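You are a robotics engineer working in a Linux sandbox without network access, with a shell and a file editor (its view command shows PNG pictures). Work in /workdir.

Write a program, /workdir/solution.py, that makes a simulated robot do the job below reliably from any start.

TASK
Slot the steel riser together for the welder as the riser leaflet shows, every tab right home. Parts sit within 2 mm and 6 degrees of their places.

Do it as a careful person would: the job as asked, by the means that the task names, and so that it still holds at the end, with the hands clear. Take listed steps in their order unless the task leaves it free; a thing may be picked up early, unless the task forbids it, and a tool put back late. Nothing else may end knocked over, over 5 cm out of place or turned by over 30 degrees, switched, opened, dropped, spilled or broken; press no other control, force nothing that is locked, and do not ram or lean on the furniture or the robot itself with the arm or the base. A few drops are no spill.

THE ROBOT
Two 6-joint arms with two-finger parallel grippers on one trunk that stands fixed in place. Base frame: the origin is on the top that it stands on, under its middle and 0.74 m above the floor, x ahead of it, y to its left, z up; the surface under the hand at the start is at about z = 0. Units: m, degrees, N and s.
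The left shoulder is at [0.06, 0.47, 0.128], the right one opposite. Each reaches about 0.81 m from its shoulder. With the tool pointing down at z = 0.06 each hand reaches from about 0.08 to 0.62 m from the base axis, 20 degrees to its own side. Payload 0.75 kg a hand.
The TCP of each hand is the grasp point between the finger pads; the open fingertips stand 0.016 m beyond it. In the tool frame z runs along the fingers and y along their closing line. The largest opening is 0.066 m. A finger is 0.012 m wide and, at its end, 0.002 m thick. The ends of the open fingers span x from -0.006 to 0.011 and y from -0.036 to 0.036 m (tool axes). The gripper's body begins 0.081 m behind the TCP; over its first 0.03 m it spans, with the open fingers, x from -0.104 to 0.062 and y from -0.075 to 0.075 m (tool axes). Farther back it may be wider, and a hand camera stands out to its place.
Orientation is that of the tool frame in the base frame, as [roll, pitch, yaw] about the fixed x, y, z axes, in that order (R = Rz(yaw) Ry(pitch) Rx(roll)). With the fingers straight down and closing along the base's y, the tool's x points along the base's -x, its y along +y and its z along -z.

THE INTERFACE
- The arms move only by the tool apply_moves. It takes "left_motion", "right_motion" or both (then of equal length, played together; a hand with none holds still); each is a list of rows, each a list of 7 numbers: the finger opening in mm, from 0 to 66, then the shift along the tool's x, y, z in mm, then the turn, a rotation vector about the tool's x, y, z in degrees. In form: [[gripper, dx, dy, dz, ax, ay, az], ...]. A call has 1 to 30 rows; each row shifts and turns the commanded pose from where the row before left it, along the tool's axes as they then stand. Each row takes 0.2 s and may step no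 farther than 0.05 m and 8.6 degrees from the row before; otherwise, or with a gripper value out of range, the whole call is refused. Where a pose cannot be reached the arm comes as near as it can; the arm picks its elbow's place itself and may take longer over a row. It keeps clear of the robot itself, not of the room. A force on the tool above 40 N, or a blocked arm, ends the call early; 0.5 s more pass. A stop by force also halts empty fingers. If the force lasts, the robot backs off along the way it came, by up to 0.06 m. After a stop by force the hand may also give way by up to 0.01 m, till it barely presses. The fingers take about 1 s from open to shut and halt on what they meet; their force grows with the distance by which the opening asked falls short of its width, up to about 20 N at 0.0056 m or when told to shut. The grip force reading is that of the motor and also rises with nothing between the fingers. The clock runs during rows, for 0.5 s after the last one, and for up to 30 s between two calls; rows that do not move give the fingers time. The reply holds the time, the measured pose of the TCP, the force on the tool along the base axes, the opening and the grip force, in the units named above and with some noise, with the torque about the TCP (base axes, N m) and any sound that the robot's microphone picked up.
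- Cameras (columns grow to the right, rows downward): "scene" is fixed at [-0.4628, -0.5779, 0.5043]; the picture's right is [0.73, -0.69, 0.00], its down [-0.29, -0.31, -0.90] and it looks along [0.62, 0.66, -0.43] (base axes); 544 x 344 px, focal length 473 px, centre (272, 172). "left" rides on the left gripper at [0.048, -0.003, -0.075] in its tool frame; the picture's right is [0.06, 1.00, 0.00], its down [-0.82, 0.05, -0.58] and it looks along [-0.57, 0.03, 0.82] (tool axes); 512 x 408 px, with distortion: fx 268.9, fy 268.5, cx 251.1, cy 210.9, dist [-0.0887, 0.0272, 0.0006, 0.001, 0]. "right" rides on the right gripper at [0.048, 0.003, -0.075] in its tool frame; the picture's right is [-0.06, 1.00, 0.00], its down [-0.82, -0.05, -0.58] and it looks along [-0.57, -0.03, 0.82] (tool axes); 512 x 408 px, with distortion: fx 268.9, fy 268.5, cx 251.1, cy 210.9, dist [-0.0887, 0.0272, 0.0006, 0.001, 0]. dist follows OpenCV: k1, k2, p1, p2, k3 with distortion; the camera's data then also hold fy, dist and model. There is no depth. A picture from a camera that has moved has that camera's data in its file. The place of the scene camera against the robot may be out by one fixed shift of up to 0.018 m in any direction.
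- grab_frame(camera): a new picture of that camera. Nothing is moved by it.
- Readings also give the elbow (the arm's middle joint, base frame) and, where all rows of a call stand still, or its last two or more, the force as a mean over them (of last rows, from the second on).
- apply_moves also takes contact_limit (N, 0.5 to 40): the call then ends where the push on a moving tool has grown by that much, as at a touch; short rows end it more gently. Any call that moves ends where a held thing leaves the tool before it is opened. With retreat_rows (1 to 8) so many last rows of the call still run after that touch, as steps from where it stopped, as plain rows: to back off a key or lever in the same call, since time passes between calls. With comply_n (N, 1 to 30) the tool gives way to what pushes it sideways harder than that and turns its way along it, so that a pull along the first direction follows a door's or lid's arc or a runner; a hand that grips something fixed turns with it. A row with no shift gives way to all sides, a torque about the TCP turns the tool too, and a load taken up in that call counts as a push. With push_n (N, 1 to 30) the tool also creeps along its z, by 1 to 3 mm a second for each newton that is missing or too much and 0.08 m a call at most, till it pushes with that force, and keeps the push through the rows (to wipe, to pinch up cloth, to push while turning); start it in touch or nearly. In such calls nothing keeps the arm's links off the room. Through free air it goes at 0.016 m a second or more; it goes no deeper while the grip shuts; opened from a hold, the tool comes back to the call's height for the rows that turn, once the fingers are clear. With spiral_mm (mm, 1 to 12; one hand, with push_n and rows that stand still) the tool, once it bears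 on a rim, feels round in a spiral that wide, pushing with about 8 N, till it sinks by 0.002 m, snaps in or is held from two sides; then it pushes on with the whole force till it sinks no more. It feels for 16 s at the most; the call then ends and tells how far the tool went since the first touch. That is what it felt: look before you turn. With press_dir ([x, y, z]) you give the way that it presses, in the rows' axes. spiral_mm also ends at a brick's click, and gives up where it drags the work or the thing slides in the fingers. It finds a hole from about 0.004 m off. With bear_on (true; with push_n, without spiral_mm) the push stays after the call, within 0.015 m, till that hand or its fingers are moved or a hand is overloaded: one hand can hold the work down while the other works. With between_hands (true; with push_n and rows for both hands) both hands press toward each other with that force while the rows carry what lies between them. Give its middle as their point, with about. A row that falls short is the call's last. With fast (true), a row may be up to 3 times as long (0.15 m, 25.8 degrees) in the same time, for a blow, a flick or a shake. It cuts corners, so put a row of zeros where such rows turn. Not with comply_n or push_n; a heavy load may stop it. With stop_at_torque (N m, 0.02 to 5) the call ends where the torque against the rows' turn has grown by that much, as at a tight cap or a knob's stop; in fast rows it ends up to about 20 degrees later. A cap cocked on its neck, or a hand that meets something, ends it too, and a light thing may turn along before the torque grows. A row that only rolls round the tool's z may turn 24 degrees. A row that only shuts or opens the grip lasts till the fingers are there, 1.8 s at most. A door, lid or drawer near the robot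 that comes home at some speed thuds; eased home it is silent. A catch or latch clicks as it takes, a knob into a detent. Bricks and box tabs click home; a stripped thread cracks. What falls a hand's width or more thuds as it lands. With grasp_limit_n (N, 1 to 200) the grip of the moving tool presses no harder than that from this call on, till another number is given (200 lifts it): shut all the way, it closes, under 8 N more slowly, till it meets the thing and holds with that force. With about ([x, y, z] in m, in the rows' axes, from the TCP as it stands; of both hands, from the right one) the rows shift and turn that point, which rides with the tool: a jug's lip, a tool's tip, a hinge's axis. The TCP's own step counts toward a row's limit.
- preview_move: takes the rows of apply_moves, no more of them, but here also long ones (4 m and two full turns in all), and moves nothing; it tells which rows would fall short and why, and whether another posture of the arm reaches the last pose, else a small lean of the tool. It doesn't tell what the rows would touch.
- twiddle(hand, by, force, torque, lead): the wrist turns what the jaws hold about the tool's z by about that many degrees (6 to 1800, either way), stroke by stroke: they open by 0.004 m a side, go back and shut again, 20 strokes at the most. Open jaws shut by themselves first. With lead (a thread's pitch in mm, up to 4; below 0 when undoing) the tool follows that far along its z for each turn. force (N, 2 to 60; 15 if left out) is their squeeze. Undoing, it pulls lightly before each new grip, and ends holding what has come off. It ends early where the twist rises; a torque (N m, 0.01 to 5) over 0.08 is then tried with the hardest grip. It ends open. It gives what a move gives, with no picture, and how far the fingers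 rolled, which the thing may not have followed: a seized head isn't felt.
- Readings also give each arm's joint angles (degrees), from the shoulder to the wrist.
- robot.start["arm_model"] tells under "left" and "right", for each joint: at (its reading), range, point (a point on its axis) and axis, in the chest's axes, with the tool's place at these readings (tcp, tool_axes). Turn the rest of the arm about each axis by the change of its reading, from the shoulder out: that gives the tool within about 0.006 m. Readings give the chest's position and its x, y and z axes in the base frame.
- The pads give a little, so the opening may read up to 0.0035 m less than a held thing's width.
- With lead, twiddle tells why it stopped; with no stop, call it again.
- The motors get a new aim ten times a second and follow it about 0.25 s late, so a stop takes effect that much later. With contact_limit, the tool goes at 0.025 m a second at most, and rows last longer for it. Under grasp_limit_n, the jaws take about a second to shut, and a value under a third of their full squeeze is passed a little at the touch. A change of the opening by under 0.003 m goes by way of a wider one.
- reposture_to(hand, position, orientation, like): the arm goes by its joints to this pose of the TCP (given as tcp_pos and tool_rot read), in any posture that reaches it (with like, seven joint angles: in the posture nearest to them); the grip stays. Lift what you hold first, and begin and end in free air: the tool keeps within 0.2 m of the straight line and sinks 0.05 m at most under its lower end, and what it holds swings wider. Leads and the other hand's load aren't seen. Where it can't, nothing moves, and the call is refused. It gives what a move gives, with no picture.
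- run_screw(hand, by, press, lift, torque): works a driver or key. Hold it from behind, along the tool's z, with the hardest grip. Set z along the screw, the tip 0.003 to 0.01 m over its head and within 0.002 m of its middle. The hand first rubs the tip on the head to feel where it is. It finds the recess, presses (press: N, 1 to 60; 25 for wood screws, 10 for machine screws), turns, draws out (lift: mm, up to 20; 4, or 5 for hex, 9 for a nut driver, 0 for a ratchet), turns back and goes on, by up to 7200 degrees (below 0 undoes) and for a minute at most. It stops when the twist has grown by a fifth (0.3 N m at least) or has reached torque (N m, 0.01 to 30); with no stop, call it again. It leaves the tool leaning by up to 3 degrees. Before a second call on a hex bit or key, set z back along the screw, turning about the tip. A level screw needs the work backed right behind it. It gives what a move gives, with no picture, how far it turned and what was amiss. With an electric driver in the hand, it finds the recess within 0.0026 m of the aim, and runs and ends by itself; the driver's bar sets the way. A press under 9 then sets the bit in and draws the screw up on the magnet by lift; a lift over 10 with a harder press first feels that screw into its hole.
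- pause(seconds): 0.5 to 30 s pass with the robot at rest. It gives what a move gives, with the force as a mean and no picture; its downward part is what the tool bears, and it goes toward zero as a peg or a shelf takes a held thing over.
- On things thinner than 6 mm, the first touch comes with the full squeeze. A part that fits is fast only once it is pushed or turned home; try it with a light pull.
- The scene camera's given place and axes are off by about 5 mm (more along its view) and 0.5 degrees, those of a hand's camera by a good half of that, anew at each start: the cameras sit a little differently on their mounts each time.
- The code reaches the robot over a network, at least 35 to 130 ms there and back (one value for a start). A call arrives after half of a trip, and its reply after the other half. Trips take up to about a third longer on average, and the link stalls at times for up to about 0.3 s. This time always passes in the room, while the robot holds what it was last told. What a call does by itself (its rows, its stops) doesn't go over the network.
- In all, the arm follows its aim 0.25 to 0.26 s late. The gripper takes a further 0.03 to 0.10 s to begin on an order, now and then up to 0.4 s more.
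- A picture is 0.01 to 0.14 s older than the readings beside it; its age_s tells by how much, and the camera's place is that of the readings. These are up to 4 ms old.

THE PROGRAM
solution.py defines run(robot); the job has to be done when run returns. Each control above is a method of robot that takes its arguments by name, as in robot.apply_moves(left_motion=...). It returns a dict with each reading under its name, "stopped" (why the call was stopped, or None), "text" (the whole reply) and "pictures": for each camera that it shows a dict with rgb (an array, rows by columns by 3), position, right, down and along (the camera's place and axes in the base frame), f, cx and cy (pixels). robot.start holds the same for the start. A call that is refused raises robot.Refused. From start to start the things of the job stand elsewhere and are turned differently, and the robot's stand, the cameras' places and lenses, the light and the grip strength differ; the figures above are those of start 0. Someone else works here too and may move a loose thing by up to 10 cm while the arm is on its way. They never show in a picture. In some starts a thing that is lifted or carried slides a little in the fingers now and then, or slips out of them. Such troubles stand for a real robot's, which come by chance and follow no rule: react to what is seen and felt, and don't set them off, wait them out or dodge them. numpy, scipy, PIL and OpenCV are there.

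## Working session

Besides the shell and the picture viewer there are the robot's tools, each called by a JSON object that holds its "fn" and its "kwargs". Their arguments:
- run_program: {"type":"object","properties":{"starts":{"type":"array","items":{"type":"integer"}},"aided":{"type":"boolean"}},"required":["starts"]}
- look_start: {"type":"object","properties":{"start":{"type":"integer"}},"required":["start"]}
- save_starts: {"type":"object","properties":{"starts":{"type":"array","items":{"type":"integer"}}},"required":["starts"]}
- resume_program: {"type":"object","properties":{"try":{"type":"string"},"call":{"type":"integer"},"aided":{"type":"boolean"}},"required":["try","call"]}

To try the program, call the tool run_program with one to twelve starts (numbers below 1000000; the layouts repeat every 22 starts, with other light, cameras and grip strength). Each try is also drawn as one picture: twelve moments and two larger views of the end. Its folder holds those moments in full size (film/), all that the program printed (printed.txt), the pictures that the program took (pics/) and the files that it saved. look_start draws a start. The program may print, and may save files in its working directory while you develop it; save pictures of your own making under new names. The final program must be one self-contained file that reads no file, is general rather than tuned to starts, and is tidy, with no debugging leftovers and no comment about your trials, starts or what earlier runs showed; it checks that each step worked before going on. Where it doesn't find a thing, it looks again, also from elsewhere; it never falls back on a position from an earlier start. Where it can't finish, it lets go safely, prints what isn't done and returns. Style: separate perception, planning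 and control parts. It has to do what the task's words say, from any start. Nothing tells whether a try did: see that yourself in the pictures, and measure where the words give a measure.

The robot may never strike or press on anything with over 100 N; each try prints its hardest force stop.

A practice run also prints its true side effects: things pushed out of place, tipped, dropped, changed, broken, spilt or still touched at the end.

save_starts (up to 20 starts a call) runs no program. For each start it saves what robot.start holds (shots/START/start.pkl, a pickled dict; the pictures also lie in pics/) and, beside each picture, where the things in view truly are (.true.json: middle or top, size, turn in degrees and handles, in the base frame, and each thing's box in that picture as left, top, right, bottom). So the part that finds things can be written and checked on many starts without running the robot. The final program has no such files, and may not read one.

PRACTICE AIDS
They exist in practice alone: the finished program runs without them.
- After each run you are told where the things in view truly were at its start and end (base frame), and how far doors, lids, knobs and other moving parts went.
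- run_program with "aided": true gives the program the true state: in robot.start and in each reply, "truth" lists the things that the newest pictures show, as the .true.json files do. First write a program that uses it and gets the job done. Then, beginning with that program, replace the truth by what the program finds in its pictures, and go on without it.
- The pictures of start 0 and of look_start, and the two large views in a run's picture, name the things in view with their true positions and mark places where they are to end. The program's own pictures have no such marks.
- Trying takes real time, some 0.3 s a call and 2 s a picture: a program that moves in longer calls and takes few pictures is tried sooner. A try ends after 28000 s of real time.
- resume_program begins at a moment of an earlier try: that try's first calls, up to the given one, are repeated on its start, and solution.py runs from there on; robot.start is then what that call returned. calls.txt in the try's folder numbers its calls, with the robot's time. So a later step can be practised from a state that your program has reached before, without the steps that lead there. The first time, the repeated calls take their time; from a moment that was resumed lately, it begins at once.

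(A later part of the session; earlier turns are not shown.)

```bash
cd /workdir && cat src/f_bench.py
```

```text
# ======================================================================================
# Perception of the bench: what stands where.
# ======================================================================================

WORK_AREA = np.array([(-90.0, -440.0), (440.0, 440.0)])
ON_LEVEL = spread((8, 8, 1.0), (0.4, 0.4, 5))
STANDING = spread((3, 3, 1.0), (1, 1, 10))
AT_REST = spread((0.5, 0.5, 0.25), (0.7, 0.5, 0.8))
SET_DOWN = spread(2.0, 3.0)
IN_FINGERS = spread((2, 0.3, 2), (0.6, 3, 0.6))
FALLEN = spread(5.0, 8.0)
CAMERA_DOUBT = spread(1.5, 0.3)

TABLE = Body("table")
FIXTURES = Body("robot", Shape(
    rod((0, 0, 0), (0, 0, 38), 49), rod((0, 0, 38), (0, 0, 68), 42), rod((0, 0, 60), (-8, 0, 95), 30), rod((0, 0, 70), (-140, 0, 520), 20),
    *(rod((60, y, 0), (60, y, height), radius) for y in (-470, 470) for height, radius in ((20, 105), (85, 65), (160, 40))),
    *(Hull(box_corners((-115, 0), (y - 52, y + 52), (0, 70))) for y in (-470, 470))))


class Part(Body):
    """A part of the kit: loose, in a rack, or on the work."""

    def __init__(self, kind, at, base=None):
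        super().__init__(kind.name, kind.shape, at)
        self.kind = kind
        self.base = base  # the rack or sole plate that holds it
        self.seat = None  # the seat in which it was seen to be home

    @property
    def middle(self):
        return apply(self.pose, self.kind.middle)


def set_poses(things, poses):
    for thing, at in zip(things, poses):
        thing.pose = at


def nearest(point, others):
    """Which of some points, seen from above, is so close to this one that both must be the same thing?"""
    distances = [np.linalg.norm((point - other)[:2]) for other in others]
    return int(np.argmin(distances)) if min(distances, default=np.inf) < 18 else None


def spots(step, centre=None, reach=0.0):
    """A grid of places on the bench top: all of the work area, or round a centre."""
    low, high = WORK_AREA if centre is None else (centre[:2] - reach, centre[:2] + reach)
    return np.stack(np.meshgrid(*(np.arange(a, b + step / 2, step) for a, b in zip(low, high)), [0.0]), -1).reshape(-1, 3)


def relief(bodies):
    """A function that tells how high some bodies reach over any points."""
    corner, cell = WORK_AREA[0] - 200, 2.0
    heights = np.zeros(((WORK_AREA[1] + 200 - corner)[::-1] / cell).astype(int), np.float32)
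    for corners in sorted((apply(body.pose, hull.corners) for body in bodies for hull in body.shape.hulls), key=lambda c: c[:, 2].max()):
        cv2.fillConvexPoly(heights, cv2.convexHull(np.round((corners[:, :2] - corner) / cell).astype(np.int32)), float(corners[:, 2].max()))

    def over(points):
        column, row = np.moveaxis(np.clip((points[..., :2] - corner) / cell + 0.5, 0, np.array(heights.shape[::-1]) - 1).astype(int), -1, 0)
        return heights[row, column]

    return over


def sweep(views, shape, places, postures, slack, count, lifts=0.0, apart=None):
    """The likeliest poses of a shape that is set down at any of some places in any of some postures.

    It may be lifted by a height for each posture and place.
    """
    size = np.linalg.norm(np.subtract(*shape.bounds))
    offsets = np.broadcast_to(places + np.multiply.outer(lifts, UP), (len(postures), len(places), 3))
    values, cover = np.zeros(offsets.shape[:2]), np.full(len(places), 0.5)
    for view in views:
        shown = np.flatnonzero(view.shows(places, -size / 4) if size < 100 else view.frames(places, -size / 4))
        cover[shown] += size < 100
        tiles = np.unique(np.floor(places[shown, :2] / max(90, size)), axis=0, return_inverse=True)[1].ravel()
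        for members in (shown[tiles == tile] for tile in np.unique(tiles)):
            centre = places[members].mean(0)
            moves = np.tile(np.eye(4), (len(members), 1, 1))
            for k, posture in enumerate(postures):
                moves[:, :3, 3] = offsets[k, members] - centre
                edges = world_edges(view, [Body("", shape, pose(centre) @ posture)], most=int(np.clip(size / 2, 40, 110)))
                values[k, members] += scores(view, edges, moves, slack)
    values /= np.sqrt(cover)
    best = np.unravel_index(np.argsort(-values, None)[:3000], values.shape)
    poses = np.array(postures)[best[0]]
    poses[:, :3, 3] += offsets[best]
    return best_apart(poses, values[best], box_corners(*np.transpose(shape.bounds)), count, apart or max(size / 4, 24))


def level_doubt(body, sigma):
    """The covariance of a body's twist, given standard deviations along the axes of the bench."""
    return about(pose(rotation=body.pose[:3, :3].T), sigma)


def snap(views, bodies, moves, slack, scenery=(), reluctance=0.0):
    """Move some bodies together by whichever of many moves (world poses) matches the views best."""
    corners = apply(bodies[0].pose, box_corners(*np.transpose(bodies[0].shape.bounds)))
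    travel = np.linalg.norm(corners @ moves[:, :3, :3].transpose(0, 2, 1) + moves[:, None, :3, 3] - corners, axis=2).mean(1)
    values = sum(scores(view, world_edges(view, bodies, scenery), moves, slack) for view in views) - reluctance * travel
    best = moves[np.argmax(values)]
    for body in bodies:
        body.pose = best @ body.pose


def moves_about(frame, *axes):
    return frame @ grid(*axes) @ inv(frame)


def line_up(view, bodies, scenery, reach):
    """Shift a view by up to some mm so that it roughly matches known bodies."""
    centre = pose(bodies[0].pose[:3, 3], view.pose[:3, :3])
    step = np.clip(np.linalg.norm(centre[:3, 3] - view.eye) / 80, 1.5, 3)
    moves = moves_about(centre, (reach, step), (reach, step), (min(reach, 12), 3 * step), 0, 0, (min(reach / 5, 6), step))
    view.pose = inv(moves[scores(view, world_edges(view, bodies, scenery), moves, 5).argmax()]) @ view.pose


def register(view, bodies, scenery, reach):
    """Find a view's pose against known bodies, from up to some mm off."""
    expected = view.pose.copy()
    line_up(view, bodies, scenery, reach)
    return Fit([view], scenery).look(view, bodies).tie(view, spread(reach, reach / 4), expected).solve((8, 5, 3, 2, 2))


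class Bench:
    """All that is known to be on the bench."""

    def __init__(self):
        self.sole = self.leaflet = None
        self.racks, self.parts = {}, []
        self.astray = []  # racks or the work that have been moved
        self.leads = []  # where things were last seen that have not yet been looked for there
        self.searches = 0  # how many there have been since a thing was last lost

    def bodies(self):
        return [body for body in (self.sole, self.leaflet, *self.racks.values(), *self.parts) if body is not None]

    def scenery(self, but=()):
        """All that may hide a thing or be in a hand's way, except some bodies."""
        return [body for body in (FIXTURES, *self.bodies()) if body not in but]

    def group(self, base):
        return [base] + [part for part in self.parts if part.base is base]

    def find_sole(self, view):
        """Look for the sole plate in a view whose pose may be some degrees out."""
        best, turns = (0.45, None), [shift(0, 0, SOLE_TOP) @ turn("z", yaw) for yaw in range(0, 180, 7)]
        believed = view.pose.copy()
        for at in sweep([view], SOLE, spots(9), turns, 8, 5):
            sole, view.pose = Body("sole plate", SOLE, at), believed
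            share, count = register(view, [sole], [], 15).agreement()
            if count > 120 and share > best[0]:
                best = share, believed @ inv(view.pose) @ at
        view.pose = believed
        if best[1] is not None:
            self.sole = Body("sole plate", SOLE, shift(*best[1][:2, 3], SOLE_TOP) @ turn("z", heading(best[1])))
        return self.sole is not None

    def settle_on(self, views, body, scenery=None, sigma=ON_LEVEL):
        """Fit a body that rests on a level; how far the views bear it out, and with how many edges."""
        fit = Fit([body], self.scenery() if scenery is None else scenery).tie(body, level_doubt(body, sigma))
        for view in views:
            fit.look(view, [body])
        return fit.solve((5, 3, 2)).agreement()

    def find_leaflet(self, views):
        for at in sweep(views, LEAFLET, spots(12), [turn("z", yaw) for yaw in range(-150, -25, 5)], 7, 2):
            leaflet = Body("leaflet", LEAFLET, at)
            snap(views, [leaflet], moves_about(at, (12, 3), (9, 3), 0, 0, 0, (6, 1.5)), 3, self.scenery())
            share, count = self.settle_on(views, leaflet)
            if share > 0.55 and count > 90:
                self.leaflet = leaflet
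                return

    def locate(self, base, views, places):
        """Look for a rack or the work with all that it holds, view by view till a match is plain; whether it was found.

        Each match is checked in all views, both loaded and as if bare.
        """
        group, best = self.group(base), (0.0, None)
        loaded = Shape(*(Shape(body.shape, frame=inv(base.pose) @ body.pose) for body in group))
        scenery = self.scenery(group)
        postures = [shift(0, 0, base.pose[2, 3]) @ turn("z", yaw) for yaw in range(0, 360, 8)]
        for view in itertools.takewhile(lambda _: best[0] < 1.35, views):
            for at in [base.pose, *sweep([view], loaded, places, postures, 7, 3)]:
                body = Body(base.name, loaded, at)
                snap([view], [body], moves_about(at, (9, 3), (9, 3), 0, 0, 0, (6, 1.5)), 3)
                if self.settle_on([view], body, scenery)[0] > 0.45:
                    share, count = self.settle_on(views, body, scenery)
                    bare = self.settle_on(views, Body(base.name, base.shape, body.pose), [*scenery, body])[0]
                    if max(share, bare) > 0.56 and count > 400 and share + bare > best[0]:
                        best = share + bare, body.pose @ inv(base.pose)
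        for body in group if best[1] is not None else ():
            body.pose = best[1] @ body.pose
        return best[1] is not None

    def find_rack(self, name, views):
        shape, contents = RACKS[name]
        rack, known = Body(name, shape), self.parts
        self.parts = known + [Part(kind, place, rack) for kind, place in contents]
        if self.locate(rack, views, spots(10)):
            self.racks[name] = rack
        else:
            self.parts = known

    def levels(self, places):
        """The places, each raised to the top of the rack or plate under it."""
        return places + np.outer(relief([self.sole, *self.racks.values()])(places), UP)

    def novelty(self, part, views):
        """How well a part matches those edges in some views that nothing known accounts for."""
        return np.mean([scores(view, world_edges(view, [part], self.scenery()), np.eye(4)[None], 2)[0] for view in views])

    def guess(self, kind, postures, views, spot):
        """How far the views bear out the best fit of a round part near a spot, and that part."""
        views, fits = [view for view in views if view.shows(spot[None], -10)[0]], []
        for at in sweep(views, kind.shape, self.levels(spots(3, spot, 15)), postures, 3, min(len(postures), 3), apart=9):
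            part = Part(kind, at)
            snap(views, [part], moves_about(pose(at[:3, 3]), (3, 1), (3, 1), 0, 0, 0, (10, 10) if len(postures) > 1 else 0), 2)
            share, count = self.settle_on(views, part, sigma=STANDING)
            doubt = 0.8 * max(0.2 - self.novelty(part, views), 0) + 0.01 * abs(part.pose[2, 3] - at[2, 3])
            fits.append((share * min(count / 80, 1) - doubt, part))
        return max(fits, key=lambda fit: fit[0])

    def find_round_parts(self, views, wanted, places):
        """Look for some loose round parts, standing, lying or upended."""
        known, sites, guesses, things = [part.middle for part in self.parts if part.kind.round or part.seat is None], [], [], []
        for kind in dict.fromkeys(wanted):
            for at in sweep(views, kind.shape, self.levels(places), kind.postures(0), 3, 7):
                if nearest(at[:3, 3], known + sites) is None:
                    sites.append(at[:3, 3])
        for site in sites:
            here = [self.guess(kind, kind.postures(0), views, site) for kind in ROUND_KINDS]
            if 0.27 < max(share for share, _ in here) < 0.65:
                here += [self.guess(kind, kind.postures(roll), views, site) for kind in ROUND_KINDS for roll in kind.rolls]
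            guesses += [(share, part) for share, part in here if share > 0.53 and nearest(part.middle, known) is None]
        for share, part in sorted(guesses, key=lambda guess: -guess[0]):
            k = nearest(part.middle, [middle for middle, _, _ in things])
            if k is None:
                things.append((part.middle, share, {part.kind: (share, part)}))
            elif share > things[k][1] - 0.06:
                things[k][2].setdefault(part.kind, (share, part))
        table = np.array([[fits.get(kind, (0,))[0] for kind in wanted] for _, _, fits in things]).reshape(len(things), len(wanted))
        self.parts += [things[i][2][wanted[j]][1] for i, j in zip(*linear_sum_assignment(table, maximize=True)) if table[i, j]]

    def find_fallen(self, kind, views, starts):
        """Fit a part from each of some poses, and keep the fit that explains most."""
        best = 0.08, None
        for at in starts:
            part = Part(kind, at)
            snap(views, [part], moves_about(pose(part.middle), (6, 2), (6, 2), (4, 4), 0, 0, (6, 3)), 3, self.scenery())
            share, count = self.settle_on(views, part, sigma=FALLEN)
            merit = self.novelty(part, views)
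            if share > 0.55 and count > 80 and merit > best[0]:
                best = merit, part
        if best[1] is not None:
            self.parts.append(best[1])

    def tumbles(self, kind, views, places):
        """The likeliest poses of a flat part that lies or leans on whatever is at some places."""
        postures = [at for axis, tips in (("x", kind.rolls), ("y", kind.pitches)) for tip in tips for at in kind.postures(tip, 9, axis)]
        heights = relief(self.bodies())
        feet = [apply(at, kind.skin[thinned(np.arange(len(kind.skin)), 120)]) for at in postures]
        lifts = np.array([np.maximum(heights(places[:, None] + points) - points[:, 2], 0).max(1) for points in feet])
        return sweep(views, kind.shape, places, postures, 6, 10, lifts, 14)

    def take_stock(self, views, centre=None):
        """Look in some views, near a centre or all over the bench, for whatever is missing or has gone astray."""
        self.review([self.sole, *self.racks.values()], views, 0.3)
        for base in list(self.astray):
            if self.locate(base, views, spots(10, centre, 130)):
                self.astray.remove(base)
        self.review([part for part in self.parts if part.base is None], views, 0.4)
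        self.review([part for part in self.parts if part.seat is None and part.base not in (None, *self.astray)], views, 0.3)
        for name in [name for name in RACKS if name not in self.racks]:
            self.find_rack(name, views)
        if self.leaflet is None:
            self.find_leaflet(views)
        for view in views:
            view.discount(self.bodies(), self.bodies())
            for body in filter(None, (FIXTURES, self.leaflet)):
                view.blank(body.shape, body.pose)
        if any(kind.round for kind in self.missing()):
            self.find_round_parts(views, [kind for kind in self.missing() if kind.round], spots(3, centre, 130))
        for kind in self.missing() if len(self.racks) == len(RACKS) else ():
            slots = [rack.pose @ slot for rack, slot in self.empty_slots(kind)] + [self.sole.pose @ seat for seat in self.empty_seats(kind)]
            self.find_fallen(kind, views, slots + ([] if kind.round else self.tumbles(kind, views, spots(6, centre, 110))))
        for part in self.parts:
            if part.base is None and self.over(part, self.sole):
                part.base = self.sole
                part.seat = next((seat for seat in self.empty_seats(part.kind) if self.is_home(part, self.sole, seat)), None)

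    def check(self, body, views, sigma):
        """A body fitted afresh where it is thought to be, how far some views bear that out, and with how many edges."""
        trial = copy.copy(body)
        return trial, *self.settle_on(views, trial, self.scenery([body]), sigma)

    def review(self, bodies, views, least):
        """Count as lost those of some bodies that the views show well and do not bear out."""
        for body in bodies:
            _, share, count = self.check(body, views, STANDING)
            if count > 100 and share < least and body not in self.astray:
                self.lose(body)

    def lose(self, body):
        """Take note that a thing is not where it was thought to be; for a part, that casts doubt on its rack."""
        self.leads.append(apply(body.pose, np.mean(body.shape.bounds, 0)))
        self.searches = 0
        if body in self.parts:
            self.parts.remove(body)
            body = body.base if body.base in self.racks.values() else None
        if body not in (None, *self.astray):
            self.astray.append(body)

    def missing(self):
        """The kinds of the parts that have not been found."""
        return [kind for kind in LEAFLET_ORDER for _ in kind.seats[sum(part.kind is kind for part in self.parts):]]

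    def complete(self):
        return self.leaflet is not None and not self.astray and not self.missing()

    def examine(self, views, base, part, pads=None, hints=()):
        """Refit a rack, the work or a lone part with all that it holds, and the views of it.

        If pads is given (their frame, in the part's), the part is in the fingers of the hand that took the first view.
        With hints, it has just been let go near one of these poses. Gives how far the views bear out the base and the part.
        """
        loose = part if pads is not None or hints else None
        group, scenery = [body for body in self.group(base) if body is not loose], self.scenery()
        believed = [view.pose for view in views]
        for view in views:
            line_up(view, group, scenery, 6)
        things, outcomes = [*views, *group] + [loose] * (loose is not None), []
        lined_up = [thing.pose for thing in things]
        if loose is None:
            starts = [lined_up, believed + lined_up[len(views):]]
        else:
            starts = [[eye, *lined_up[1:-1], at] for eye, at in self.hunches(views, believed[0], loose, pads, hints)]
        for start in starts:
            set_poses(things, start)
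            fit = self.refit(views, believed, group, loose, pads)
            borne_out = [[share * min(count / 25, 1) for share, count in (fit.agreement(view, body) for view in views)] for body in (base, part)]
            share, count = fit.agreement(body=part)
            merit = np.mean(borne_out[1]) + sum(fit.agreement(view)[0] for view in views) / 2 + share / 2
            merit -= 0.015 * gap(views[0].pose, believed[0])[0] + 0.02 * len(outcomes)
            outcomes.append((merit, (max(borne_out[0]), share * min(count / 25, 1)), [thing.pose for thing in things]))
        _, shares, poses = max(outcomes, key=lambda outcome: outcome[0])
        set_poses(things, poses)
        return shares

    def hunches(self, views, believed, loose, pads, hints):
        """Pairs of poses of the first camera and the loose part from which a fit is worth starting, likeliest first."""
        eye, at = views[0].pose, loose.pose

        def snapped(start, frame, *moves):
            part = Part(loose.kind, start)
            snap(views[-1:], [part], moves_about(start @ frame, *moves), 2, self.scenery([loose]), 0.002)
            return part.pose

        if pads is None:
            pairs = [(eye, guess) for guess in (at, *hints, snapped(at, np.eye(4), (3, 1), (3, 1), (9, 1), 0, (9, 3), 0))]
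        else:
            carried = snapped(at, np.eye(4), (5, 1), (5, 1), (7, 1), 0, 0, 0)
            pairs = [(believed, at), (eye, eye @ inv(believed) @ at), (carried @ inv(at) @ believed, carried)]
            pairs += [(believed, guess) for guess in (*hints, snapped(at, pads, (8, 1), 0, (12, 1), 0, (30, 2), 0))]
        corners, chosen = box_corners(*np.transpose(loose.shape.bounds)), []
        for pair in pairs:
            if all(max(np.linalg.norm(apply(a, corners) - apply(b, corners), axis=1).max() for a, b in zip(pair, other)) > 1.5 for other in chosen):
                chosen.append(pair)
        return chosen

    def refit(self, views, believed, group, loose, pads):
        base, shown = group[0], group + [loose] * (loose is not None)
        fit = Fit([*views, *shown], self.scenery())
        fit.tie(base, level_doubt(base, STANDING if isinstance(base, Part) else spread((2, 2, 0.5), (0.15, 0.15, 1))))
        for part in group[1:]:
            fit.tie(part, AT_REST, to=base)
        for view, at in zip(views, believed):
            fit.look(view, shown).tie(view, CAMERA_DOUBT, at)
        if pads is not None:
            fit.tie(loose, about(pads, IN_FINGERS), to=views[0])
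        elif loose is not None:
            fit.tie(loose, SET_DOWN, to=base)
        return fit.solve()

    def amiss(self, views):
        """The parts of the work that some views plainly show to be gone or not home."""
        self.examine(views, self.sole, self.sole)
        found = []
        for part in self.group(self.sole)[1:]:
            trial, share, count = self.check(part, views, spread((0.5, 0.5, 2), 1))
            if count > 60 and (share < 0.35 or self.off_seat(trial, self.sole, part.seat)[1] > 2.5):
                found.append(part)
        return found

    def next_kind(self):
        return next((kind for kind in LEAFLET_ORDER if self.empty_seats(kind)), None)

    def spare(self, kind):
        return [part for part in self.parts if part.kind is kind and part.seat is None]

    def empty_seats(self, kind):
        return [seat for seat in kind.seats if not any(part.seat is seat for part in self.parts)]

    def empty_slots(self, kind):
        """The free places for a kind in the racks."""
        slots = [(rack, slot) for name, rack in self.racks.items() for one, slot in RACKS[name][1] if one is kind]
        taken = [part.pose[:3, 3] for part in self.parts if part.base is not None or part.pose[2, 3] < 25]
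        return [(rack, slot) for rack, slot in slots if nearest((rack.pose @ slot)[:3, 3], taken) is None]

    @staticmethod
    def over(part, base):
        low, high = base.shape.bounds
        return bool(np.all(np.abs(apply(inv(base.pose), part.middle) - (low + high) / 2)[:2] < (high - low)[:2] / 2))

    def place_of(self, kind, base, seat):
        """Where a seat is, leaning toward the parts that locate it as they truly sit."""
        below = [part for part in self.parts if part.kind is kind.rests_on and part.seat is not None and part.base is base]
        if not below:
            return base.pose @ seat
        poses = [inv(self.sole.pose) @ part.pose for part in below]
        x, y = np.mean([at[:2, 3] - part.seat[:2, 3] for at, part in zip(poses, below)], axis=0)
        yaw = 0 if kind.round else np.mean([wrap(heading(at) - heading(part.seat), 180) for at, part in zip(poses, below)])
        return self.sole.pose @ shift(0.75 * x, 0.75 * y) @ turn("z", 0.75 * yaw) @ seat

    @staticmethod
    def off_seat(part, base, seat):
        """How far a part is from a seat: sideways and upward (mm), and in angle (degrees)."""
        off = inv(base.pose @ seat) @ part.pose
        angle = lean(off) if part.kind.round else min(gap(off, turn("z", yaw))[1] for yaw in part.kind.turns)
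        return np.hypot(off[0, 3], off[1, 3]), off[2, 3], angle

    def is_home(self, part, base, seat):
        aside, above, angle = self.off_seat(part, base, seat)
        return aside < (2.5 if base is self.sole else 6) and abs(above) < 1.9 and angle < 4.5
```

```bash
cd /workdir && cat src/g_planning.py
```

```text
# ======================================================================================
# Planning: hand poses and ways between them that keep clear of everything.
# ======================================================================================

DOWN = turn("y", 180)


def hand_pose(position, yaw=0.0, pitch=0.0):
    """A tool pose with the fingers down. At yaw 0 its camera looks ahead; negative pitch lifts its gaze."""
    return pose(position) @ turn("z", yaw) @ turn("y", pitch) @ DOWN


def aimed(arm, target, yaw, pitch, distance, below=12.0):
    """A tool pose whose camera has a target at a distance, so many degrees to the clear side of its axis."""
    tool, seat = hand_pose((0, 0, 0), yaw, pitch), arm.model.seat
    spot = seat[:3, 3] + distance * (turn("y", below) @ seat)[:3, 2]
    return pose(target - apply(tool, spot)) @ tool


@dataclasses.dataclass
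class Grasp:
    tool: np.ndarray  # in the part's frame
    width: float  # of the part between the pads
    opening: float  # of the fingers as they come and go
    price: float

    def stand_off(self, kind):
        """How far back the hand has to be for its fingertips to be short of the part."""
        x, _, z = apply(inv(self.tool), kind.skin).T
        return FINGERTIP - z[np.abs(x - PAD_MIDDLE) < 20].min()


def grasps(kind, tilts):
    """The usual grasps, tilted about the closing line. The fingers stop short of what the part rests on.

    Where room is scarce, they may come with less play.
    """
    plays = (10 if kind.thin else 12, 0), (4.5, 10)
    for (play, price), (x, z), tilt, spin in itertools.product(plays, kind.grips, tilts, kind.spins):
        room = kind.depth if abs(tilt) < 90 else kind.height - z - 1.5
        depth = kind.depth if abs(tilt) == 90 else (room - PAD_HALF_WIDTH * np.sin(abs(tilt) * DEG)) / abs(np.cos(tilt * DEG))
        tool = shift(x, 0, z) @ turn("z", spin) @ turn("y", tilt) @ DOWN @ shift(-PAD_MIDDLE, 0, depth - FINGERTIP)
        price += abs(tilt) / 4 + np.hypot(*np.subtract((x, z), kind.grips[0])) / 2
        yield Grasp(tool, kind.width, min(kind.width + play, OPEN), price)


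def pinches(kind, places, tilts):
    """Grasps from the side of a part that has tipped over. The fingers' lowest corners go as deep as its kind asks."""
    for (k, (x, z, slope, width, opening)), side, tilt, spin, short in itertools.product(enumerate(places), (1, -1), tilts, (90, -90), (0, 1.5)):
        corner = shift(x, 0, z) @ turn("y", slope) @ turn("z", spin) @ shift(side * (short - kind.past))
        tool = corner @ turn("y", side * tilt) @ shift(side * PAD_HALF_WIDTH * np.sign(90 - tilt)) @ DOWN @ shift(-PAD_MIDDLE, 0, -FINGERTIP)
        yield Grasp(tool, width, opening, 12 + 4 * k + 5 * short)


def cheapest(plans):
    return min(filter(None, plans), key=lambda plan: plan.price, default=None)


@dataclasses.dataclass
class Transfer:
    """How one part gets to one seat."""

    price: float
    arm: object
    part: Part
    base: Body  # the sole plate, a rack or the table
    seat: np.ndarray  # in the frame of the base
    grasp: Grasp
    spin: float  # the turn about its axis with which the part is reckoned to lie
    turn: float  # the turn about its axis with which it goes into the seat


class Planner:
    """Judges poses and routes by their clearance from what is on the bench and from the other arm."""

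    CRUISE = 150.0
    LOOK_BACK = 65.0
    MARGINS = (26.0, 12.0)

    def __init__(self, bench, arms):
        self.bench, self.arms = bench, arms
        self.setbacks = []  # the arms and joint readings with which something went wrong

    def other(self, arm):
        return next(one for one in self.arms if one is not arm)

    @staticmethod
    def arm_body(arm, q, opening):
        tool, points, _ = arm.layout(q)
        return Body(arm.side, Shape(*whole_hand(round(opening)).hulls, rod(*apply(inv(tool), points[[2, 4]]), 40)), tool, halo=10.0)

    def obstacles(self, arm, but=(), other_at=None):
        other = self.other(arm)
        arm_poses = [other.q] if other_at is None else other_at
        return self.bench.scenery([arm.held, *but]) + [self.arm_body(other, q, other.gape) for q in arm_poses]

    @staticmethod
    def clearance(arm, q, obstacles, opening=None, enough=15.0):
        """The least distance, up to what is enough, from hand and forearm to obstacles and table.

        The hand is taken as it is, with its load, unless an opening is given for it. Only the fingers come close to
        the table, and at the ends of the bench, where other people's things stand, the rest stays well above it.
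        """
        tool, joints, _ = arm.layout(q)
        points = hand_skin(round(arm.gape if opening is None else opening))
        if arm.held is not None and opening is None:
            points = np.concatenate([points, apply(arm.grip, arm.held.kind.skin)])
        behind, points = points[:, 2] < -58, apply(tool, points)
        least = min(enough, 3 * points[:, 2].min(), (points[behind, 2] - 45 * (np.abs(points[behind, 1]) > 400)).min() / 2)
        radii = np.append(np.zeros(len(points)), np.full(8, 40.0))
        points = np.concatenate([points, np.linspace(joints[2], joints[4], 8)])
        for body in obstacles:
            local = apply(inv(body.pose), points)
            low, high = body.shape.bounds
            reach = radii[:, None] + body.halo + least
            near = np.all((local > low - reach) & (local < high + reach), axis=1)
            for hull in body.shape.hulls if near.any() else ():
                least = min(least, (hull.distances(local[near]) - radii[near]).min() - body.halo)
        return least

    @staticmethod
    def line(arm, q, end):
        """Joint readings along the straight line from where q puts the tool to another pose."""
        start, joints = arm.layout(q)[0], []
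        distance, angle = gap(start, end)
        count = int(max(distance / 28, angle / 7)) + 1
        for share in np.arange(1, count + 1) / count:
            q = arm.joints_for(blend(start, end, share), q)
            if q is None:
                return None
            joints.append(q)
        return joints

    @staticmethod
    def swing(arm, q, end, pace):
        """Joint readings evenly between two postures."""
        ways = [arm.layout(q + share * (end - q))[0] for share in np.linspace(0, 1, 7)]
        distance, angle = np.sum([gap(a, b) for a, b in zip(ways, ways[1:])], axis=0)
        count = int(max(distance / pace, angle / 7.6)) + 1
        return [q + (end - q) * (k + 1) / count for k in range(count)]

    def route(self, arm, goal, other_at=None):
        """Joint readings from the arm's place to a goal: direct, or up, across and down; None if there is no way."""
        end, start = arm.joints_for(goal), arm.tool
        if end is None:
            return None
        obstacles = self.obstacles(arm, other_at=other_at)
        ends = [(at, self.clearance(arm, q, obstacles, enough=self.MARGINS[0])) for at, q in ((start, arm.q), (goal, end))]
        if ends[1][1] < 0:
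            return None
        hang = 0 if arm.held is None else arm.held.kind.height
        hub = hand_pose((190, arm.sign * 230, 220), -90 * arm.sign)
        ways = [([], None, [])]
        for height, middle in itertools.product(self.CRUISE + hang + np.array([-40, 0, 60]), (None, hub)):
            ways.append(([shift(0, 0, max(height - start[2, 3], 0)) @ start], middle, [shift(0, 0, max(height - goal[2, 3], 0)) @ goal]))

        @functools.cache
        def joints_of(k):
            return self.way(arm, *ways[k], end, goal)

        def roomy(q, margin):
            """Only near its ends may a route keep less than the margin."""
            tool = arm.layout(q)[0]
            needed = min(margin, *(room + margin / 120 * max(gap(tool, at)[0] - 25, 0) for at, room in ends))
            return self.clearance(arm, q, obstacles, enough=margin) >= needed - 2

        for margin, k in itertools.product(self.MARGINS, range(len(ways))):
            if joints_of(k) and all(roomy(q, margin) for q in joints_of(k)[:-1]):
                return joints_of(k)
        return None

    def way(self, arm, up, middle, down, end, goal):
        """Joint readings straight up, across and straight down, with a short rest at the corners."""
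        pace = 45.0 if arm.held is None else 32.0
        joints = self.line(arm, arm.q, up[0]) if up else []
        over = arm.joints_for(down[0]) if down else end
        if joints is None or over is None:
            return None
        stops, joints = [over], joints + joints[-1:]
        if middle is not None:
            at_hub = arm.joints_for(middle)
            stops = [np.append(at_hub[:5], q[5]) for q in (arm.q, over)] + stops
        for stop in stops:
            joints += self.swing(arm, joints[-1] if joints else arm.q, stop, pace)
        descent = self.line(arm, over, goal) if down else []
        return None if descent is None else joints + [over] * len(down) + descent

    def hands(self, arm, tools, opening):
        """The room that an arm takes in some poses."""
        return [self.arm_body(arm, q, opening) for q in map(arm.joints_for, tools) if q is not None]

    def keeps_off(self, arm, q, bodies, margin):
        return q is not None and self.clearance(arm, q, bodies, enough=margin) >= margin

    def bad_luck(self, arm, q):
        return sum(one is arm and then is not None and np.abs(q - then).max() < 18 * DEG for one, then in self.setbacks)

    def stances(self, arm, kind, at, grasp, obstacles):
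        """The turns with which the hand can be on a part in some pose: price, turn and joint readings of each."""
        found = []
        for yaw in kind.turns:
            tool = at @ turn("z", yaw) @ grasp.tool
            q = arm.joints_for(tool) if tool[2, 2] < -0.45 and abs(tool[2, 1]) < (0.13 if kind.round else 0.8) else None
            away = [] if q is None else [arm.joints_for(far, q) for far in (tool @ shift(0, 0, -self.LOOK_BACK), shift(0, 0, 45) @ tool)]
            if q is None or any(one is None for one in away):
                continue
            room = [self.clearance(arm, one, obstacles, grasp.opening, 10) for one in (q, *away)]
            if room[0] > 0.5 and min(room[1:]) > 4:
                stretch = np.linalg.norm(np.subtract(*arm.layout(q)[1][[1, 4]]))
                near_limit = np.maximum(12 - np.minimum(q - arm.chain.limits[:, 0], arm.chain.limits[:, 1] - q) / DEG, 0).sum()
                price = 30 - sum(room) + max(stretch - 480, 0) / 25 + near_limit / 3 + abs(q[5]) / DEG / 60
                found.append((price + 15 * self.bad_luck(arm, q), yaw, q))
        return found

    def holds(self, part, at=None, anyhow=False):
        """The ways to hold a part, as it is or once it has been put down in some pose: for fitting it, or anyhow.

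        Each is an arm, a grasp, and a function that gives the stances from which the part is taken.
        """
        for arm in self.arms:
            if arm.held is part and at is None:
                return [(arm, dataclasses.replace(arm.grasp, tool=inv(arm.grip), price=0.0), lambda: [(0.0, 0, None)])]
        kind, at = part.kind, part.pose if at is None else at
        steep = (-48, 48, -90, 90, -135, 135, 180) if anyhow else (-48, 48, -60, 60)
        choice = list(grasps(kind, (0, -20, 20) + steep * kind.round))
        if lean(at) > 20 and anyhow:
            choice += pinches(kind, kind.pinches, (90,) + (50, 40, 125) * kind.thin)
        elif lean(at) > 20 and kind.thin:
            choice += pinches(kind, kind.pinches[:1], (50, 40))
        return [(arm, grasp, functools.cache(functools.partial(self.stances, arm, kind, at, grasp, self.obstacles(arm, [part], []))))
                for grasp, arm in itertools.product(choice, self.arms)]

    def transfer(self, part, base, seat, holds=None):
        """The easiest way to bring a part to a seat with one grasp, or None."""
        kind, best = part.kind, Transfer(np.inf, None, part, base, seat, None, 0, 0)
        for arm, grasp, picks in holds or self.holds(part):
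            if best.price < 2 * grasp.price or not picks():
                continue
            places = self.stances(arm, kind, self.bench.place_of(kind, base, seat), grasp, self.obstacles(arm, [part], []))
            options = [(first + second + grasp.price + (0 if start is None else abs(end[5] - start[5]) / DEG / 90), spin, yaw, start, end)
                       for (first, spin, start), (second, yaw, end) in itertools.product(picks(), places)]
            for price, spin, yaw, *postures in sorted(options, key=lambda option: option[0]):
                if price < best.price:
                    price += sum(arm.cramp(q, grasp.opening) for q in postures if q is not None)
                    best = Transfer(price, arm, part, base, seat, grasp, spin, yaw) if price < best.price else best
        return best if best.arm else None

    def next_step(self, kind):
        """What to do next with a kind's parts: bring one to its seat, or else to where it can be gripped afresh."""
        spare, seats = self.bench.spare(kind), self.bench.empty_seats(kind)
        for arm in self.arms:
            if arm.held is not None:
                onward = [self.transfer(arm.held, self.bench.sole, seat) for seat in seats if arm.held in spare and arm.fumbles < 2]
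                return cheapest(onward) or (self.shunt(arm.held) if arm.fumbles < 4 else None) or self.lay_aside(arm.held)
        parts = [part for part in spare if part.base is self.bench.sole] or spare
        table = [[self.transfer(part, self.bench.sole, seat) for seat in seats] for part in parts]
        prices = np.array([[1e3 if plan is None else plan.price for plan in row] for row in table]).reshape(len(parts), len(seats))
        direct = cheapest(table[i][j] for i, j in zip(*linear_sum_assignment(prices)))
        if direct and direct.price < 45:
            return direct
        return cheapest([direct, *map(self.shunt, parts)]) or cheapest(map(self.lay_aside, parts))

    def free_spots(self, part):
        """Places on the table with room for a part, roomiest and handiest first."""
        places = np.array([(x, side * y, 0.0) for x in range(-20, 290, 15) for y in range(110, 380, 15) for side in (-1, 1)])
        room = np.min([hull.distances(apply(inv(body.pose), places + 3 * UP)) for body in self.bench.scenery([part]) for hull in body.shape.hulls], axis=0)
        room -= np.linalg.norm(np.subtract(*part.shape.bounds)) / 2
        merit = np.minimum(room, 35) + np.minimum(places[:, 0], 20) / 2 - np.abs(places[:, 1] - np.copysign(200, part.middle[1])) / 8
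        poses = np.array([pose(place) for place in places[room > 8]]).reshape(-1, 4, 4)
        return best_apart(poses, merit[room > 8], np.zeros((1, 3)), 6, 60)

    def to_rack(self, part, holds=None):
        return cheapest(self.transfer(part, rack, slot, holds) for rack, slot in self.bench.empty_slots(part.kind))

    def shunt(self, part):
        """A transfer to a rack, or to a free spot on the table from which the part can go on, or None."""
        kind, holds = part.kind, self.holds(part, anyhow=True)
        plans = [self.to_rack(part, holds)]
        postures = kind.postures(0, 45) * (not kind.thin) + kind.postures(90, 40) + kind.postures(-90, 40) * (len(kind.turns) == 1)
        for spot in self.free_spots(part):
            for at in [] if any(plans) else [spot @ posture for posture in postures]:
                first, then = self.transfer(part, TABLE, at, holds), self.holds(part, at)
                second = first and (self.transfer(part, self.bench.sole, self.bench.empty_seats(kind)[0], then) or self.to_rack(part, then))
                plans.append(second and dataclasses.replace(first, price=first.price + second.price))
        return cheapest(plans)

    def lay_aside(self, part):
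        """A transfer that puts a part down on a free spot as it is turned now, or None. A top plate on edge is laid over."""
        on_edge = part.kind is TOPS and abs(part.pose[2, 1]) > 0.7
        holds, resting = self.holds(part, anyhow=True), part.kind.at_rest(turn("x", 40) if on_edge else part.pose)
        seats = [spot @ turn("z", yaw) @ resting for spot in self.free_spots(part) for yaw in range(0, 360, 60)]
        return cheapest(self.transfer(part, TABLE, seat, holds) for seat in seats)

    def hover_height(self, arm, tool, least=20):
        """How far above a pose the hand with its load is clear of everything."""
        obstacles, reached = self.obstacles(arm, other_at=[]), 0
        for height in range(20, 120, 5):
            q = arm.joints_for(shift(0, 0, height) @ tool)
            reached = reached if q is None else height
            if q is not None and height >= least and self.clearance(arm, q, obstacles) > 11:
                break
        return reached

    def posts(self, plan, margin):
        """Poses from which the other hand can watch a part go in, keeping a margin from the first; best first."""
        arm, watcher, kind = plan.arm, self.other(plan.arm), plan.part.kind
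        seated = self.bench.place_of(kind, plan.base, plan.seat) @ turn("z", plan.turn)
        part = Part(kind, shift(0, 0, kind.gates[-1] + 3) @ seated)
        tool, grasp = part.pose @ plan.grasp.tool, plan.grasp
        stations = [shift(0, 0, height) @ seated @ grasp.tool for height in (0, 45, 90)] + [seated @ grasp.tool @ shift(0, 0, -self.LOOK_BACK)]
        hands = self.hands(arm, stations, grasp.opening)
        things = self.obstacles(watcher, [plan.part], [])
        feet = adjoint_points(box_corners(*np.transpose(kind.shape.bounds))[::2])

        def knowledge(eye, at, screens):
            view = eye.lens.imagined(at @ eye.model.seat)
            for screen in screens:
                view.screen_off(*screen)
            base = adjoint(inv(part.pose) @ plan.base.pose)
            of_part, of_base = (Sighting(view, body, [*things, part]).foreseen_doubt() for body in (part, plan.base))
            return np.linalg.inv(of_part + base @ of_base @ base.T)

        own, found = knowledge(arm, tool, [(fingers(grasp.width), tool)]), []
        for yaw, pitch, distance in itertools.product(range(0, 360, 15), (-12, -28, -44), (185, 210, 240, 275, 315)):
            post = aimed(watcher, apply(part.pose, (0, 0, kind.height / 4)), yaw, pitch, distance, 9)
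            q = watcher.joints_for(post)
            if self.keeps_off(watcher, q, hands, margin) and self.keeps_off(watcher, q, things, 20):
                doubt = np.linalg.inv(own + knowledge(watcher, post, [(fingers(OPEN), post), (whole_hand(grasp.width), tool)]))
                found.append((np.einsum("nij,jk,nik", feet, doubt, feet) * (1 + 2 * self.bad_luck(watcher, q)), post))
        return [post for _, post in sorted(found, key=lambda pair: pair[0])]
```

```bash
cd /workdir && cat src/h_control.py
```

```text
# ======================================================================================
# Control: the two arms.
# ======================================================================================


class Trouble(Exception):
    """A step did not work."""


class Astray(Trouble):
    """A thing is not where it was thought to be."""

    def __init__(self, body):
        super().__init__(f"the {body.name} is not where it was")
        self.body = body


class Impasse(Exception):
    """The job cannot go on."""


class Link:
    """The robot and its newest readings."""

    def __init__(self, robot):
        self.robot, self.reading = robot, robot.start
        self.arms = [Arm(self, side) for side in ("left", "right")]

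    def ask(self, control, **arguments):
        try:
            return getattr(self.robot, control)(**arguments)
        except self.robot.Refused as refusal:
            raise Trouble(f"the robot refused a call: {refusal}") from refusal

    def act(self, control, **arguments):
        self.reading = self.ask(control, **arguments)
        for arm in self.arms:
            arm.read()
            if self.reading["stopped"]:
                arm.start_afresh()
        return self.reading


class Arm:
    """One arm. Poses given to it and by it are true ones; its model turns them into motor terms."""

    # Friction gives each joint a dead band: it moves only once its aim leads it by about this much.
    DEAD_BAND = np.array([0.16, 0.75, 0.42, 0.18, 0.2, 0.2]) * DEG
    # The least error for which a joint's aim is taken across its dead band.
    WORTH_TURNING = np.array([0.04, 0.12, 0.18, 0.3, 0.25, 0.4]) * DEG
    # The usual middle of the dead band, which the arm's weight shifts.
    SAG = np.array([0, -0.5, -0.2, 0, 0, 0]) * DEG
    GAIN = 0.85

    def __init__(self, link, side):
        self.link, self.side, self.sign = link, side, 1 if side == "left" else -1
        self.motion = f"{side}_motion"
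        start = link.reading
        self.chain = Chain(start["arm_model"][side], np.array(start["chest position"]) * 1000)
        self.lens = View(start["pictures"][side])
        self.model = ArmModel(self.chain, inv(self.read_pose()) @ self.lens.pose)
        self.q = self.chain.at.copy()
        self.aim = self.q.copy()
        self.band = self.DEAD_BAND.copy()
        self.way = np.zeros(6)  # the way in which each joint last moved
        self.lead = np.zeros(6)  # how far its aim led it then
        self.unstrained = None  # band, way and lead from before the hand began to press on something
        self.opening = OPEN
        self.held, self.grasp, self.grip = None, None, None  # a part, how it was taken, and its pose in the tool frame
        self.fumbles = 0  # steps that have failed with this part in the fingers
        self.drift = np.eye(4)
        self.cramps = {}

    def value(self, name):
        return self.link.reading[f"{self.side}_{name}"]

    def read_pose(self):
        return pose(np.array(self.value("tcp_pos")) * 1000, Rotation.from_euler("xyz", self.value("tool_rot"), degrees=True).as_matrix())

    def read(self):
        """Joint angles from both the joint and the tool readings, which are rounded differently."""
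        q = np.array(self.value("joint angles"))[self.chain.moving] * DEG
        tool, J = self.chain.jacobian(q)
        weight = 1 / spread(0.08, 0.04)
        rows = np.vstack([J * weight[:, None], np.eye(6) / (0.05 * DEG)])
        self.q = q + np.linalg.lstsq(rows, np.append(to_twist(inv(tool) @ self.read_pose()) * weight, np.zeros(6)), rcond=None)[0]
        if self.held is not None:
            self.held.pose = self.tool @ self.grip

    @property
    def width(self):
        return self.value("width") * 1000

    @property
    def gape(self):
        return self.opening if self.held is None else self.grasp.width

    @property
    def bias(self):
        """How far each joint's aim is from its reading in the middle of its dead band."""
        return self.lead - self.way * self.band

    @property
    def tip(self):
        """The point, in the tool frame, that has to be in the right place."""
        return np.array([PAD_MIDDLE, 0, FINGERTIP]) if self.held is None else self.grip[:3, 3]

    @property
    def load(self):
        return 0.0 if self.held is None else self.held.kind.mass

    @property
    def tool(self):
        return self.drift @ self.model.tool(self.q, self.load)

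    def layout(self, q):
        """The true tool pose, joint places and joint axes at some readings."""
        tool, points, axes = self.chain.layout(q + self.model.bend(q, self.load))
        return self.drift @ pose(self.model.errors[12:15]) @ tool, points, axes

    def joints_for(self, tool, seed=None):
        return self.model.reading_for(inv(self.drift) @ tool, seed, self.load)

    def cramp(self, q, opening):
        """A price for a posture near the arm's own foot, by how much nearer the robot would still let it go."""
        tool, key = self.chain.forward(q), (opening, *np.round(q / DEG))
        to_foot = (self.chain.points[0] - tool[:3, 3]) * (1, 1, 0)
        if np.linalg.norm(to_foot) < 250 and key not in self.cramps:
            if self.held is None and self.opening != opening:
                self.set_fingers(opening)
            ends = [self.chain.inverse(pose(spare * (unit(to_foot) - 0.7 * UP)) @ tool, q) for spare in (0, 3, 6, 9, 12)]
            ends = list(itertools.takewhile(lambda end: end is not None, ends))
            rows = self.rows_through([*np.linspace(self.aim, q, 9)[1:-1], *ends], 100)
            short = re.search(r"fall short: row ([\d, ]*\d)", self.link.ask("preview_move", **{self.motion: rows})["text"])
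            first = min([int(row) - 8 for row in short[1].split(",") if int(row) >= 8] + [len(ends)]) if short else len(ends)
            self.cramps[key] = (np.inf, 45, 22, 9, 3, 0)[first]
        return self.cramps.get(key, 0)

    def rows_through(self, aims, stride=1):
        rows, last = [], self.chain.forward(self.aim)
        for command in map(self.chain.forward, aims):
            distance, angle = gap(last, command)
            count = int(max(distance / 49, angle / 8.4) / stride) + 1
            for part in [blend(last, command, (k + 1) / count) for k in range(count)]:
                twist = to_twist(inv(last) @ part)
                rows.append([float(v) for v in (self.opening, *twist[:3], *(twist[3:] / DEG))])
                last = part
        return rows

    def send(self, aims, gently=False):
        """Give the motors some aims (joint angles) in turn; whether the robot took all of them as they were.

        Gentle moves are steadier, and yield to a hard push.
        """
        rows = self.rows_through(aims)
        options = {"comply_n": 30} if gently and all(np.abs(row[1:4]).max() > 0.05 for row in rows) else {}
        for first in range(0, len(rows), 30):
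            reply = self.link.act("apply_moves", **{self.motion: rows[first:first + 30]}, **options)
            if reply["stopped"] or "out of reach" in reply["text"]:
                self.start_afresh()
                if reply["stopped"] or gap(*map(self.chain.forward, (self.q + self.bias, aims[-1])))[0] > 15:
                    raise Trouble(f"the {self.side} arm was stopped: {reply['stopped'] or 'out of reach'}")
                return False
        self.aim = aims[-1]
        if any(arm.let_slip() for arm in self.link.arms):
            raise Trouble("a part has left the fingers")
        return True

    def unfold(self):
        """Bend an elbow that is nearly straight. With the wrist held at its stop, it can only give the right way."""
        if self.q[2] < 25 * DEG:
            q = np.where(np.arange(6) == 4, self.chain.limits[:, 1], self.q)
            self.send([q + np.array([0, -1, 2, 0, 0, 0]) * bend * DEG for bend in range(0, 21, 2)])
            self.start_afresh()

    def start_afresh(self):
        """After a call that ended early, the robot counts rows from where the arm has got to."""
        self.aim, self.way, self.lead = self.q.copy(), np.zeros(6), self.SAG
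        self.unstrained = None

    def let_slip(self):
        return self.held is not None and self.width < 2.5

    def follow(self, joints, gently=False):
        """Go along some joint readings, with each joint's aim leading it by its dead band.

        The robot's sum of the rows may wander from ours, so half of any unusual bias is put down to that.
        """
        wander = (self.bias - self.SAG) / 2
        self.aim, self.lead = self.aim - wander, self.lead - wander
        aims, way, bias = [], self.way, self.bias
        for last, q in zip([self.q, *joints], joints):
            way = np.where(np.abs(q - last) > 2 * self.WORTH_TURNING, np.sign(q - last), way)
            aims.append(q + bias + way * self.band)
        if self.send(aims, gently):
            self.way, self.lead = way, self.aim - self.q

    def nudge(self, tool):
        """One small step toward a pose, learning about the dead bands from how it goes."""
        if gap(self.tool, tool)[1] < 0.6:
            tool = pose(apply(tool, self.tip) - self.tool[:3, :3] @ self.tip, self.tool[:3, :3])
        goal = self.joints_for(tool, self.q)
        if goal is None:
            raise Trouble(f"the {self.side} arm cannot reach far enough")
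        error, before = goal - self.q, self.q
        wanted = np.sign(error) * (np.abs(error) > self.WORTH_TURNING)
        lead = np.where((wanted == 0) & (self.way != 0), self.aim - self.q, self.lead + 0.9 * (wanted - self.way) * self.band)
        if not self.send([self.q + self.GAIN * error + lead], True):
            return
        lead, slid = self.aim - self.q, (self.q - before) * np.sign(error) > np.clip(np.abs(error) / 3, 0.03 * DEG, 0.1 * DEG)
        band = np.clip((self.lead - lead) * self.way / 2, 0.4 * self.DEAD_BAND, 1.7 * self.DEAD_BAND)
        turned = wanted * self.way < 0
        self.band = np.where(turned & (slid | (band > 0.9 * self.band)), (self.band + band * np.where(slid, 1, 1.3)) / 2, self.band)
        onward = (np.sign(error) * self.way >= 0) & ((lead - self.lead) * np.sign(error) > 0)
        fresh = slid & ((wanted != 0) | (np.sign(error) == self.way)) | onward
        self.way, self.lead = np.where(fresh, np.sign(error), self.way), np.where(fresh, lead, self.lead)

    def miss(self, tool):
        """How far the tip is from where a pose would have it: sideways and upward (mm), and in angle (degrees)."""
        x, y, z = apply(self.tool, self.tip) - apply(tool, self.tip)
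        return np.hypot(x, y), z, gap(self.tool, tool)[1]

    def creep(self, tool, step, tolerance=None):
        """Go straight to a pose in steps, correcting by the readings."""
        start = self.tool
        count = max(round(np.linalg.norm(apply(start, self.tip) - apply(tool, self.tip)) / step), 1)
        for k in range(1, count + 1):
            self.nudge(pose((1 - k / count) * (apply(start, self.tip) - apply(tool, self.tip))) @ tool)
        for _ in range(5 if tolerance else 0):
            aside, above, angle = self.miss(tool)
            if max(aside, abs(above) / 1.5, angle / 1.2) > tolerance:
                self.nudge(tool)

    def sink(self, tool, step=3.0, patience=9.0):
        """Go down to a pose in steps, steering sideways, unless something holds the hand up by so many mm."""
        lost = 0.0
        while self.miss(tool)[1] > step / 3 and lost < patience:
            if lost < 1.5:
                self.unstrained = self.band, self.way, self.lead
            above = self.miss(tool)[1]
            drop = min(step, max(above, 2.0))
            self.nudge(shift(0, 0, above - drop) @ tool)
            lost = max(lost + self.GAIN * drop - (above - self.miss(tool)[1]), 0.0)
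        if lost < 3:
            self.unstrained = None

    def ease(self):
        """Stop pressing on what has held the hand up."""
        if self.unstrained is not None:
            (self.band, self.way, self.lead), self.unstrained = self.unstrained, None
            self.send([self.q + self.bias], True)

    def feel(self):
        """Press the held part down lightly, and feel round for the hole that it has missed."""
        down = (-UP @ self.tool[:3, :3]).tolist()
        self.link.act("apply_moves", **{self.motion: [[0.0] * 7] * 3}, push_n=6, spiral_mm=4, press_dir=down)
        self.start_afresh()

    def set_fingers(self, opening):
        self.opening = opening
        self.send([self.aim] * 2)

    def take(self, part, grasp):
        """Shut the fingers on a part, which the pads then centre and square up."""
        tool = self.tool
        self.set_fingers(0.0)
        if not -4 < self.width - grasp.width < 2:
            self.set_fingers(grasp.opening)
            raise Astray(part)
        off = to_twist(inv(tool @ PADS) @ part.pose @ grasp.tool @ PADS) * (1, 0, 1, 0, 1, 0)
        self.held, self.grasp, self.grip = part, grasp, PADS @ from_twist(off) @ inv(grasp.tool @ PADS)
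        self.fumbles, part.base = 0, None

    def release(self):
        self.held = None
        self.set_fingers(self.grasp.opening)

    def picture(self):
        """A view from the hand's camera, with the fingers of both hands screened off."""
        view = View(self.link.ask("grab_frame", camera=self.side)["pictures"][self.side])
        view.pose = self.tool @ self.model.seat
        for arm in self.link.arms:
            shape = (fingers if arm is self else whole_hand)(round(max(arm.width, 0)))
            view.screen_off(shape, arm.tool)
            view.blank(shape, arm.tool)
        return view

    def seen_from(self, view):
        """Take a fitted view from the hand's camera as the truth about the hand, and about what it holds."""
        self.drift = view.pose @ inv(self.model.camera(self.q, self.load)[0])
        if self.held is not None:
            self.grip = inv(self.tool) @ self.held.pose
```

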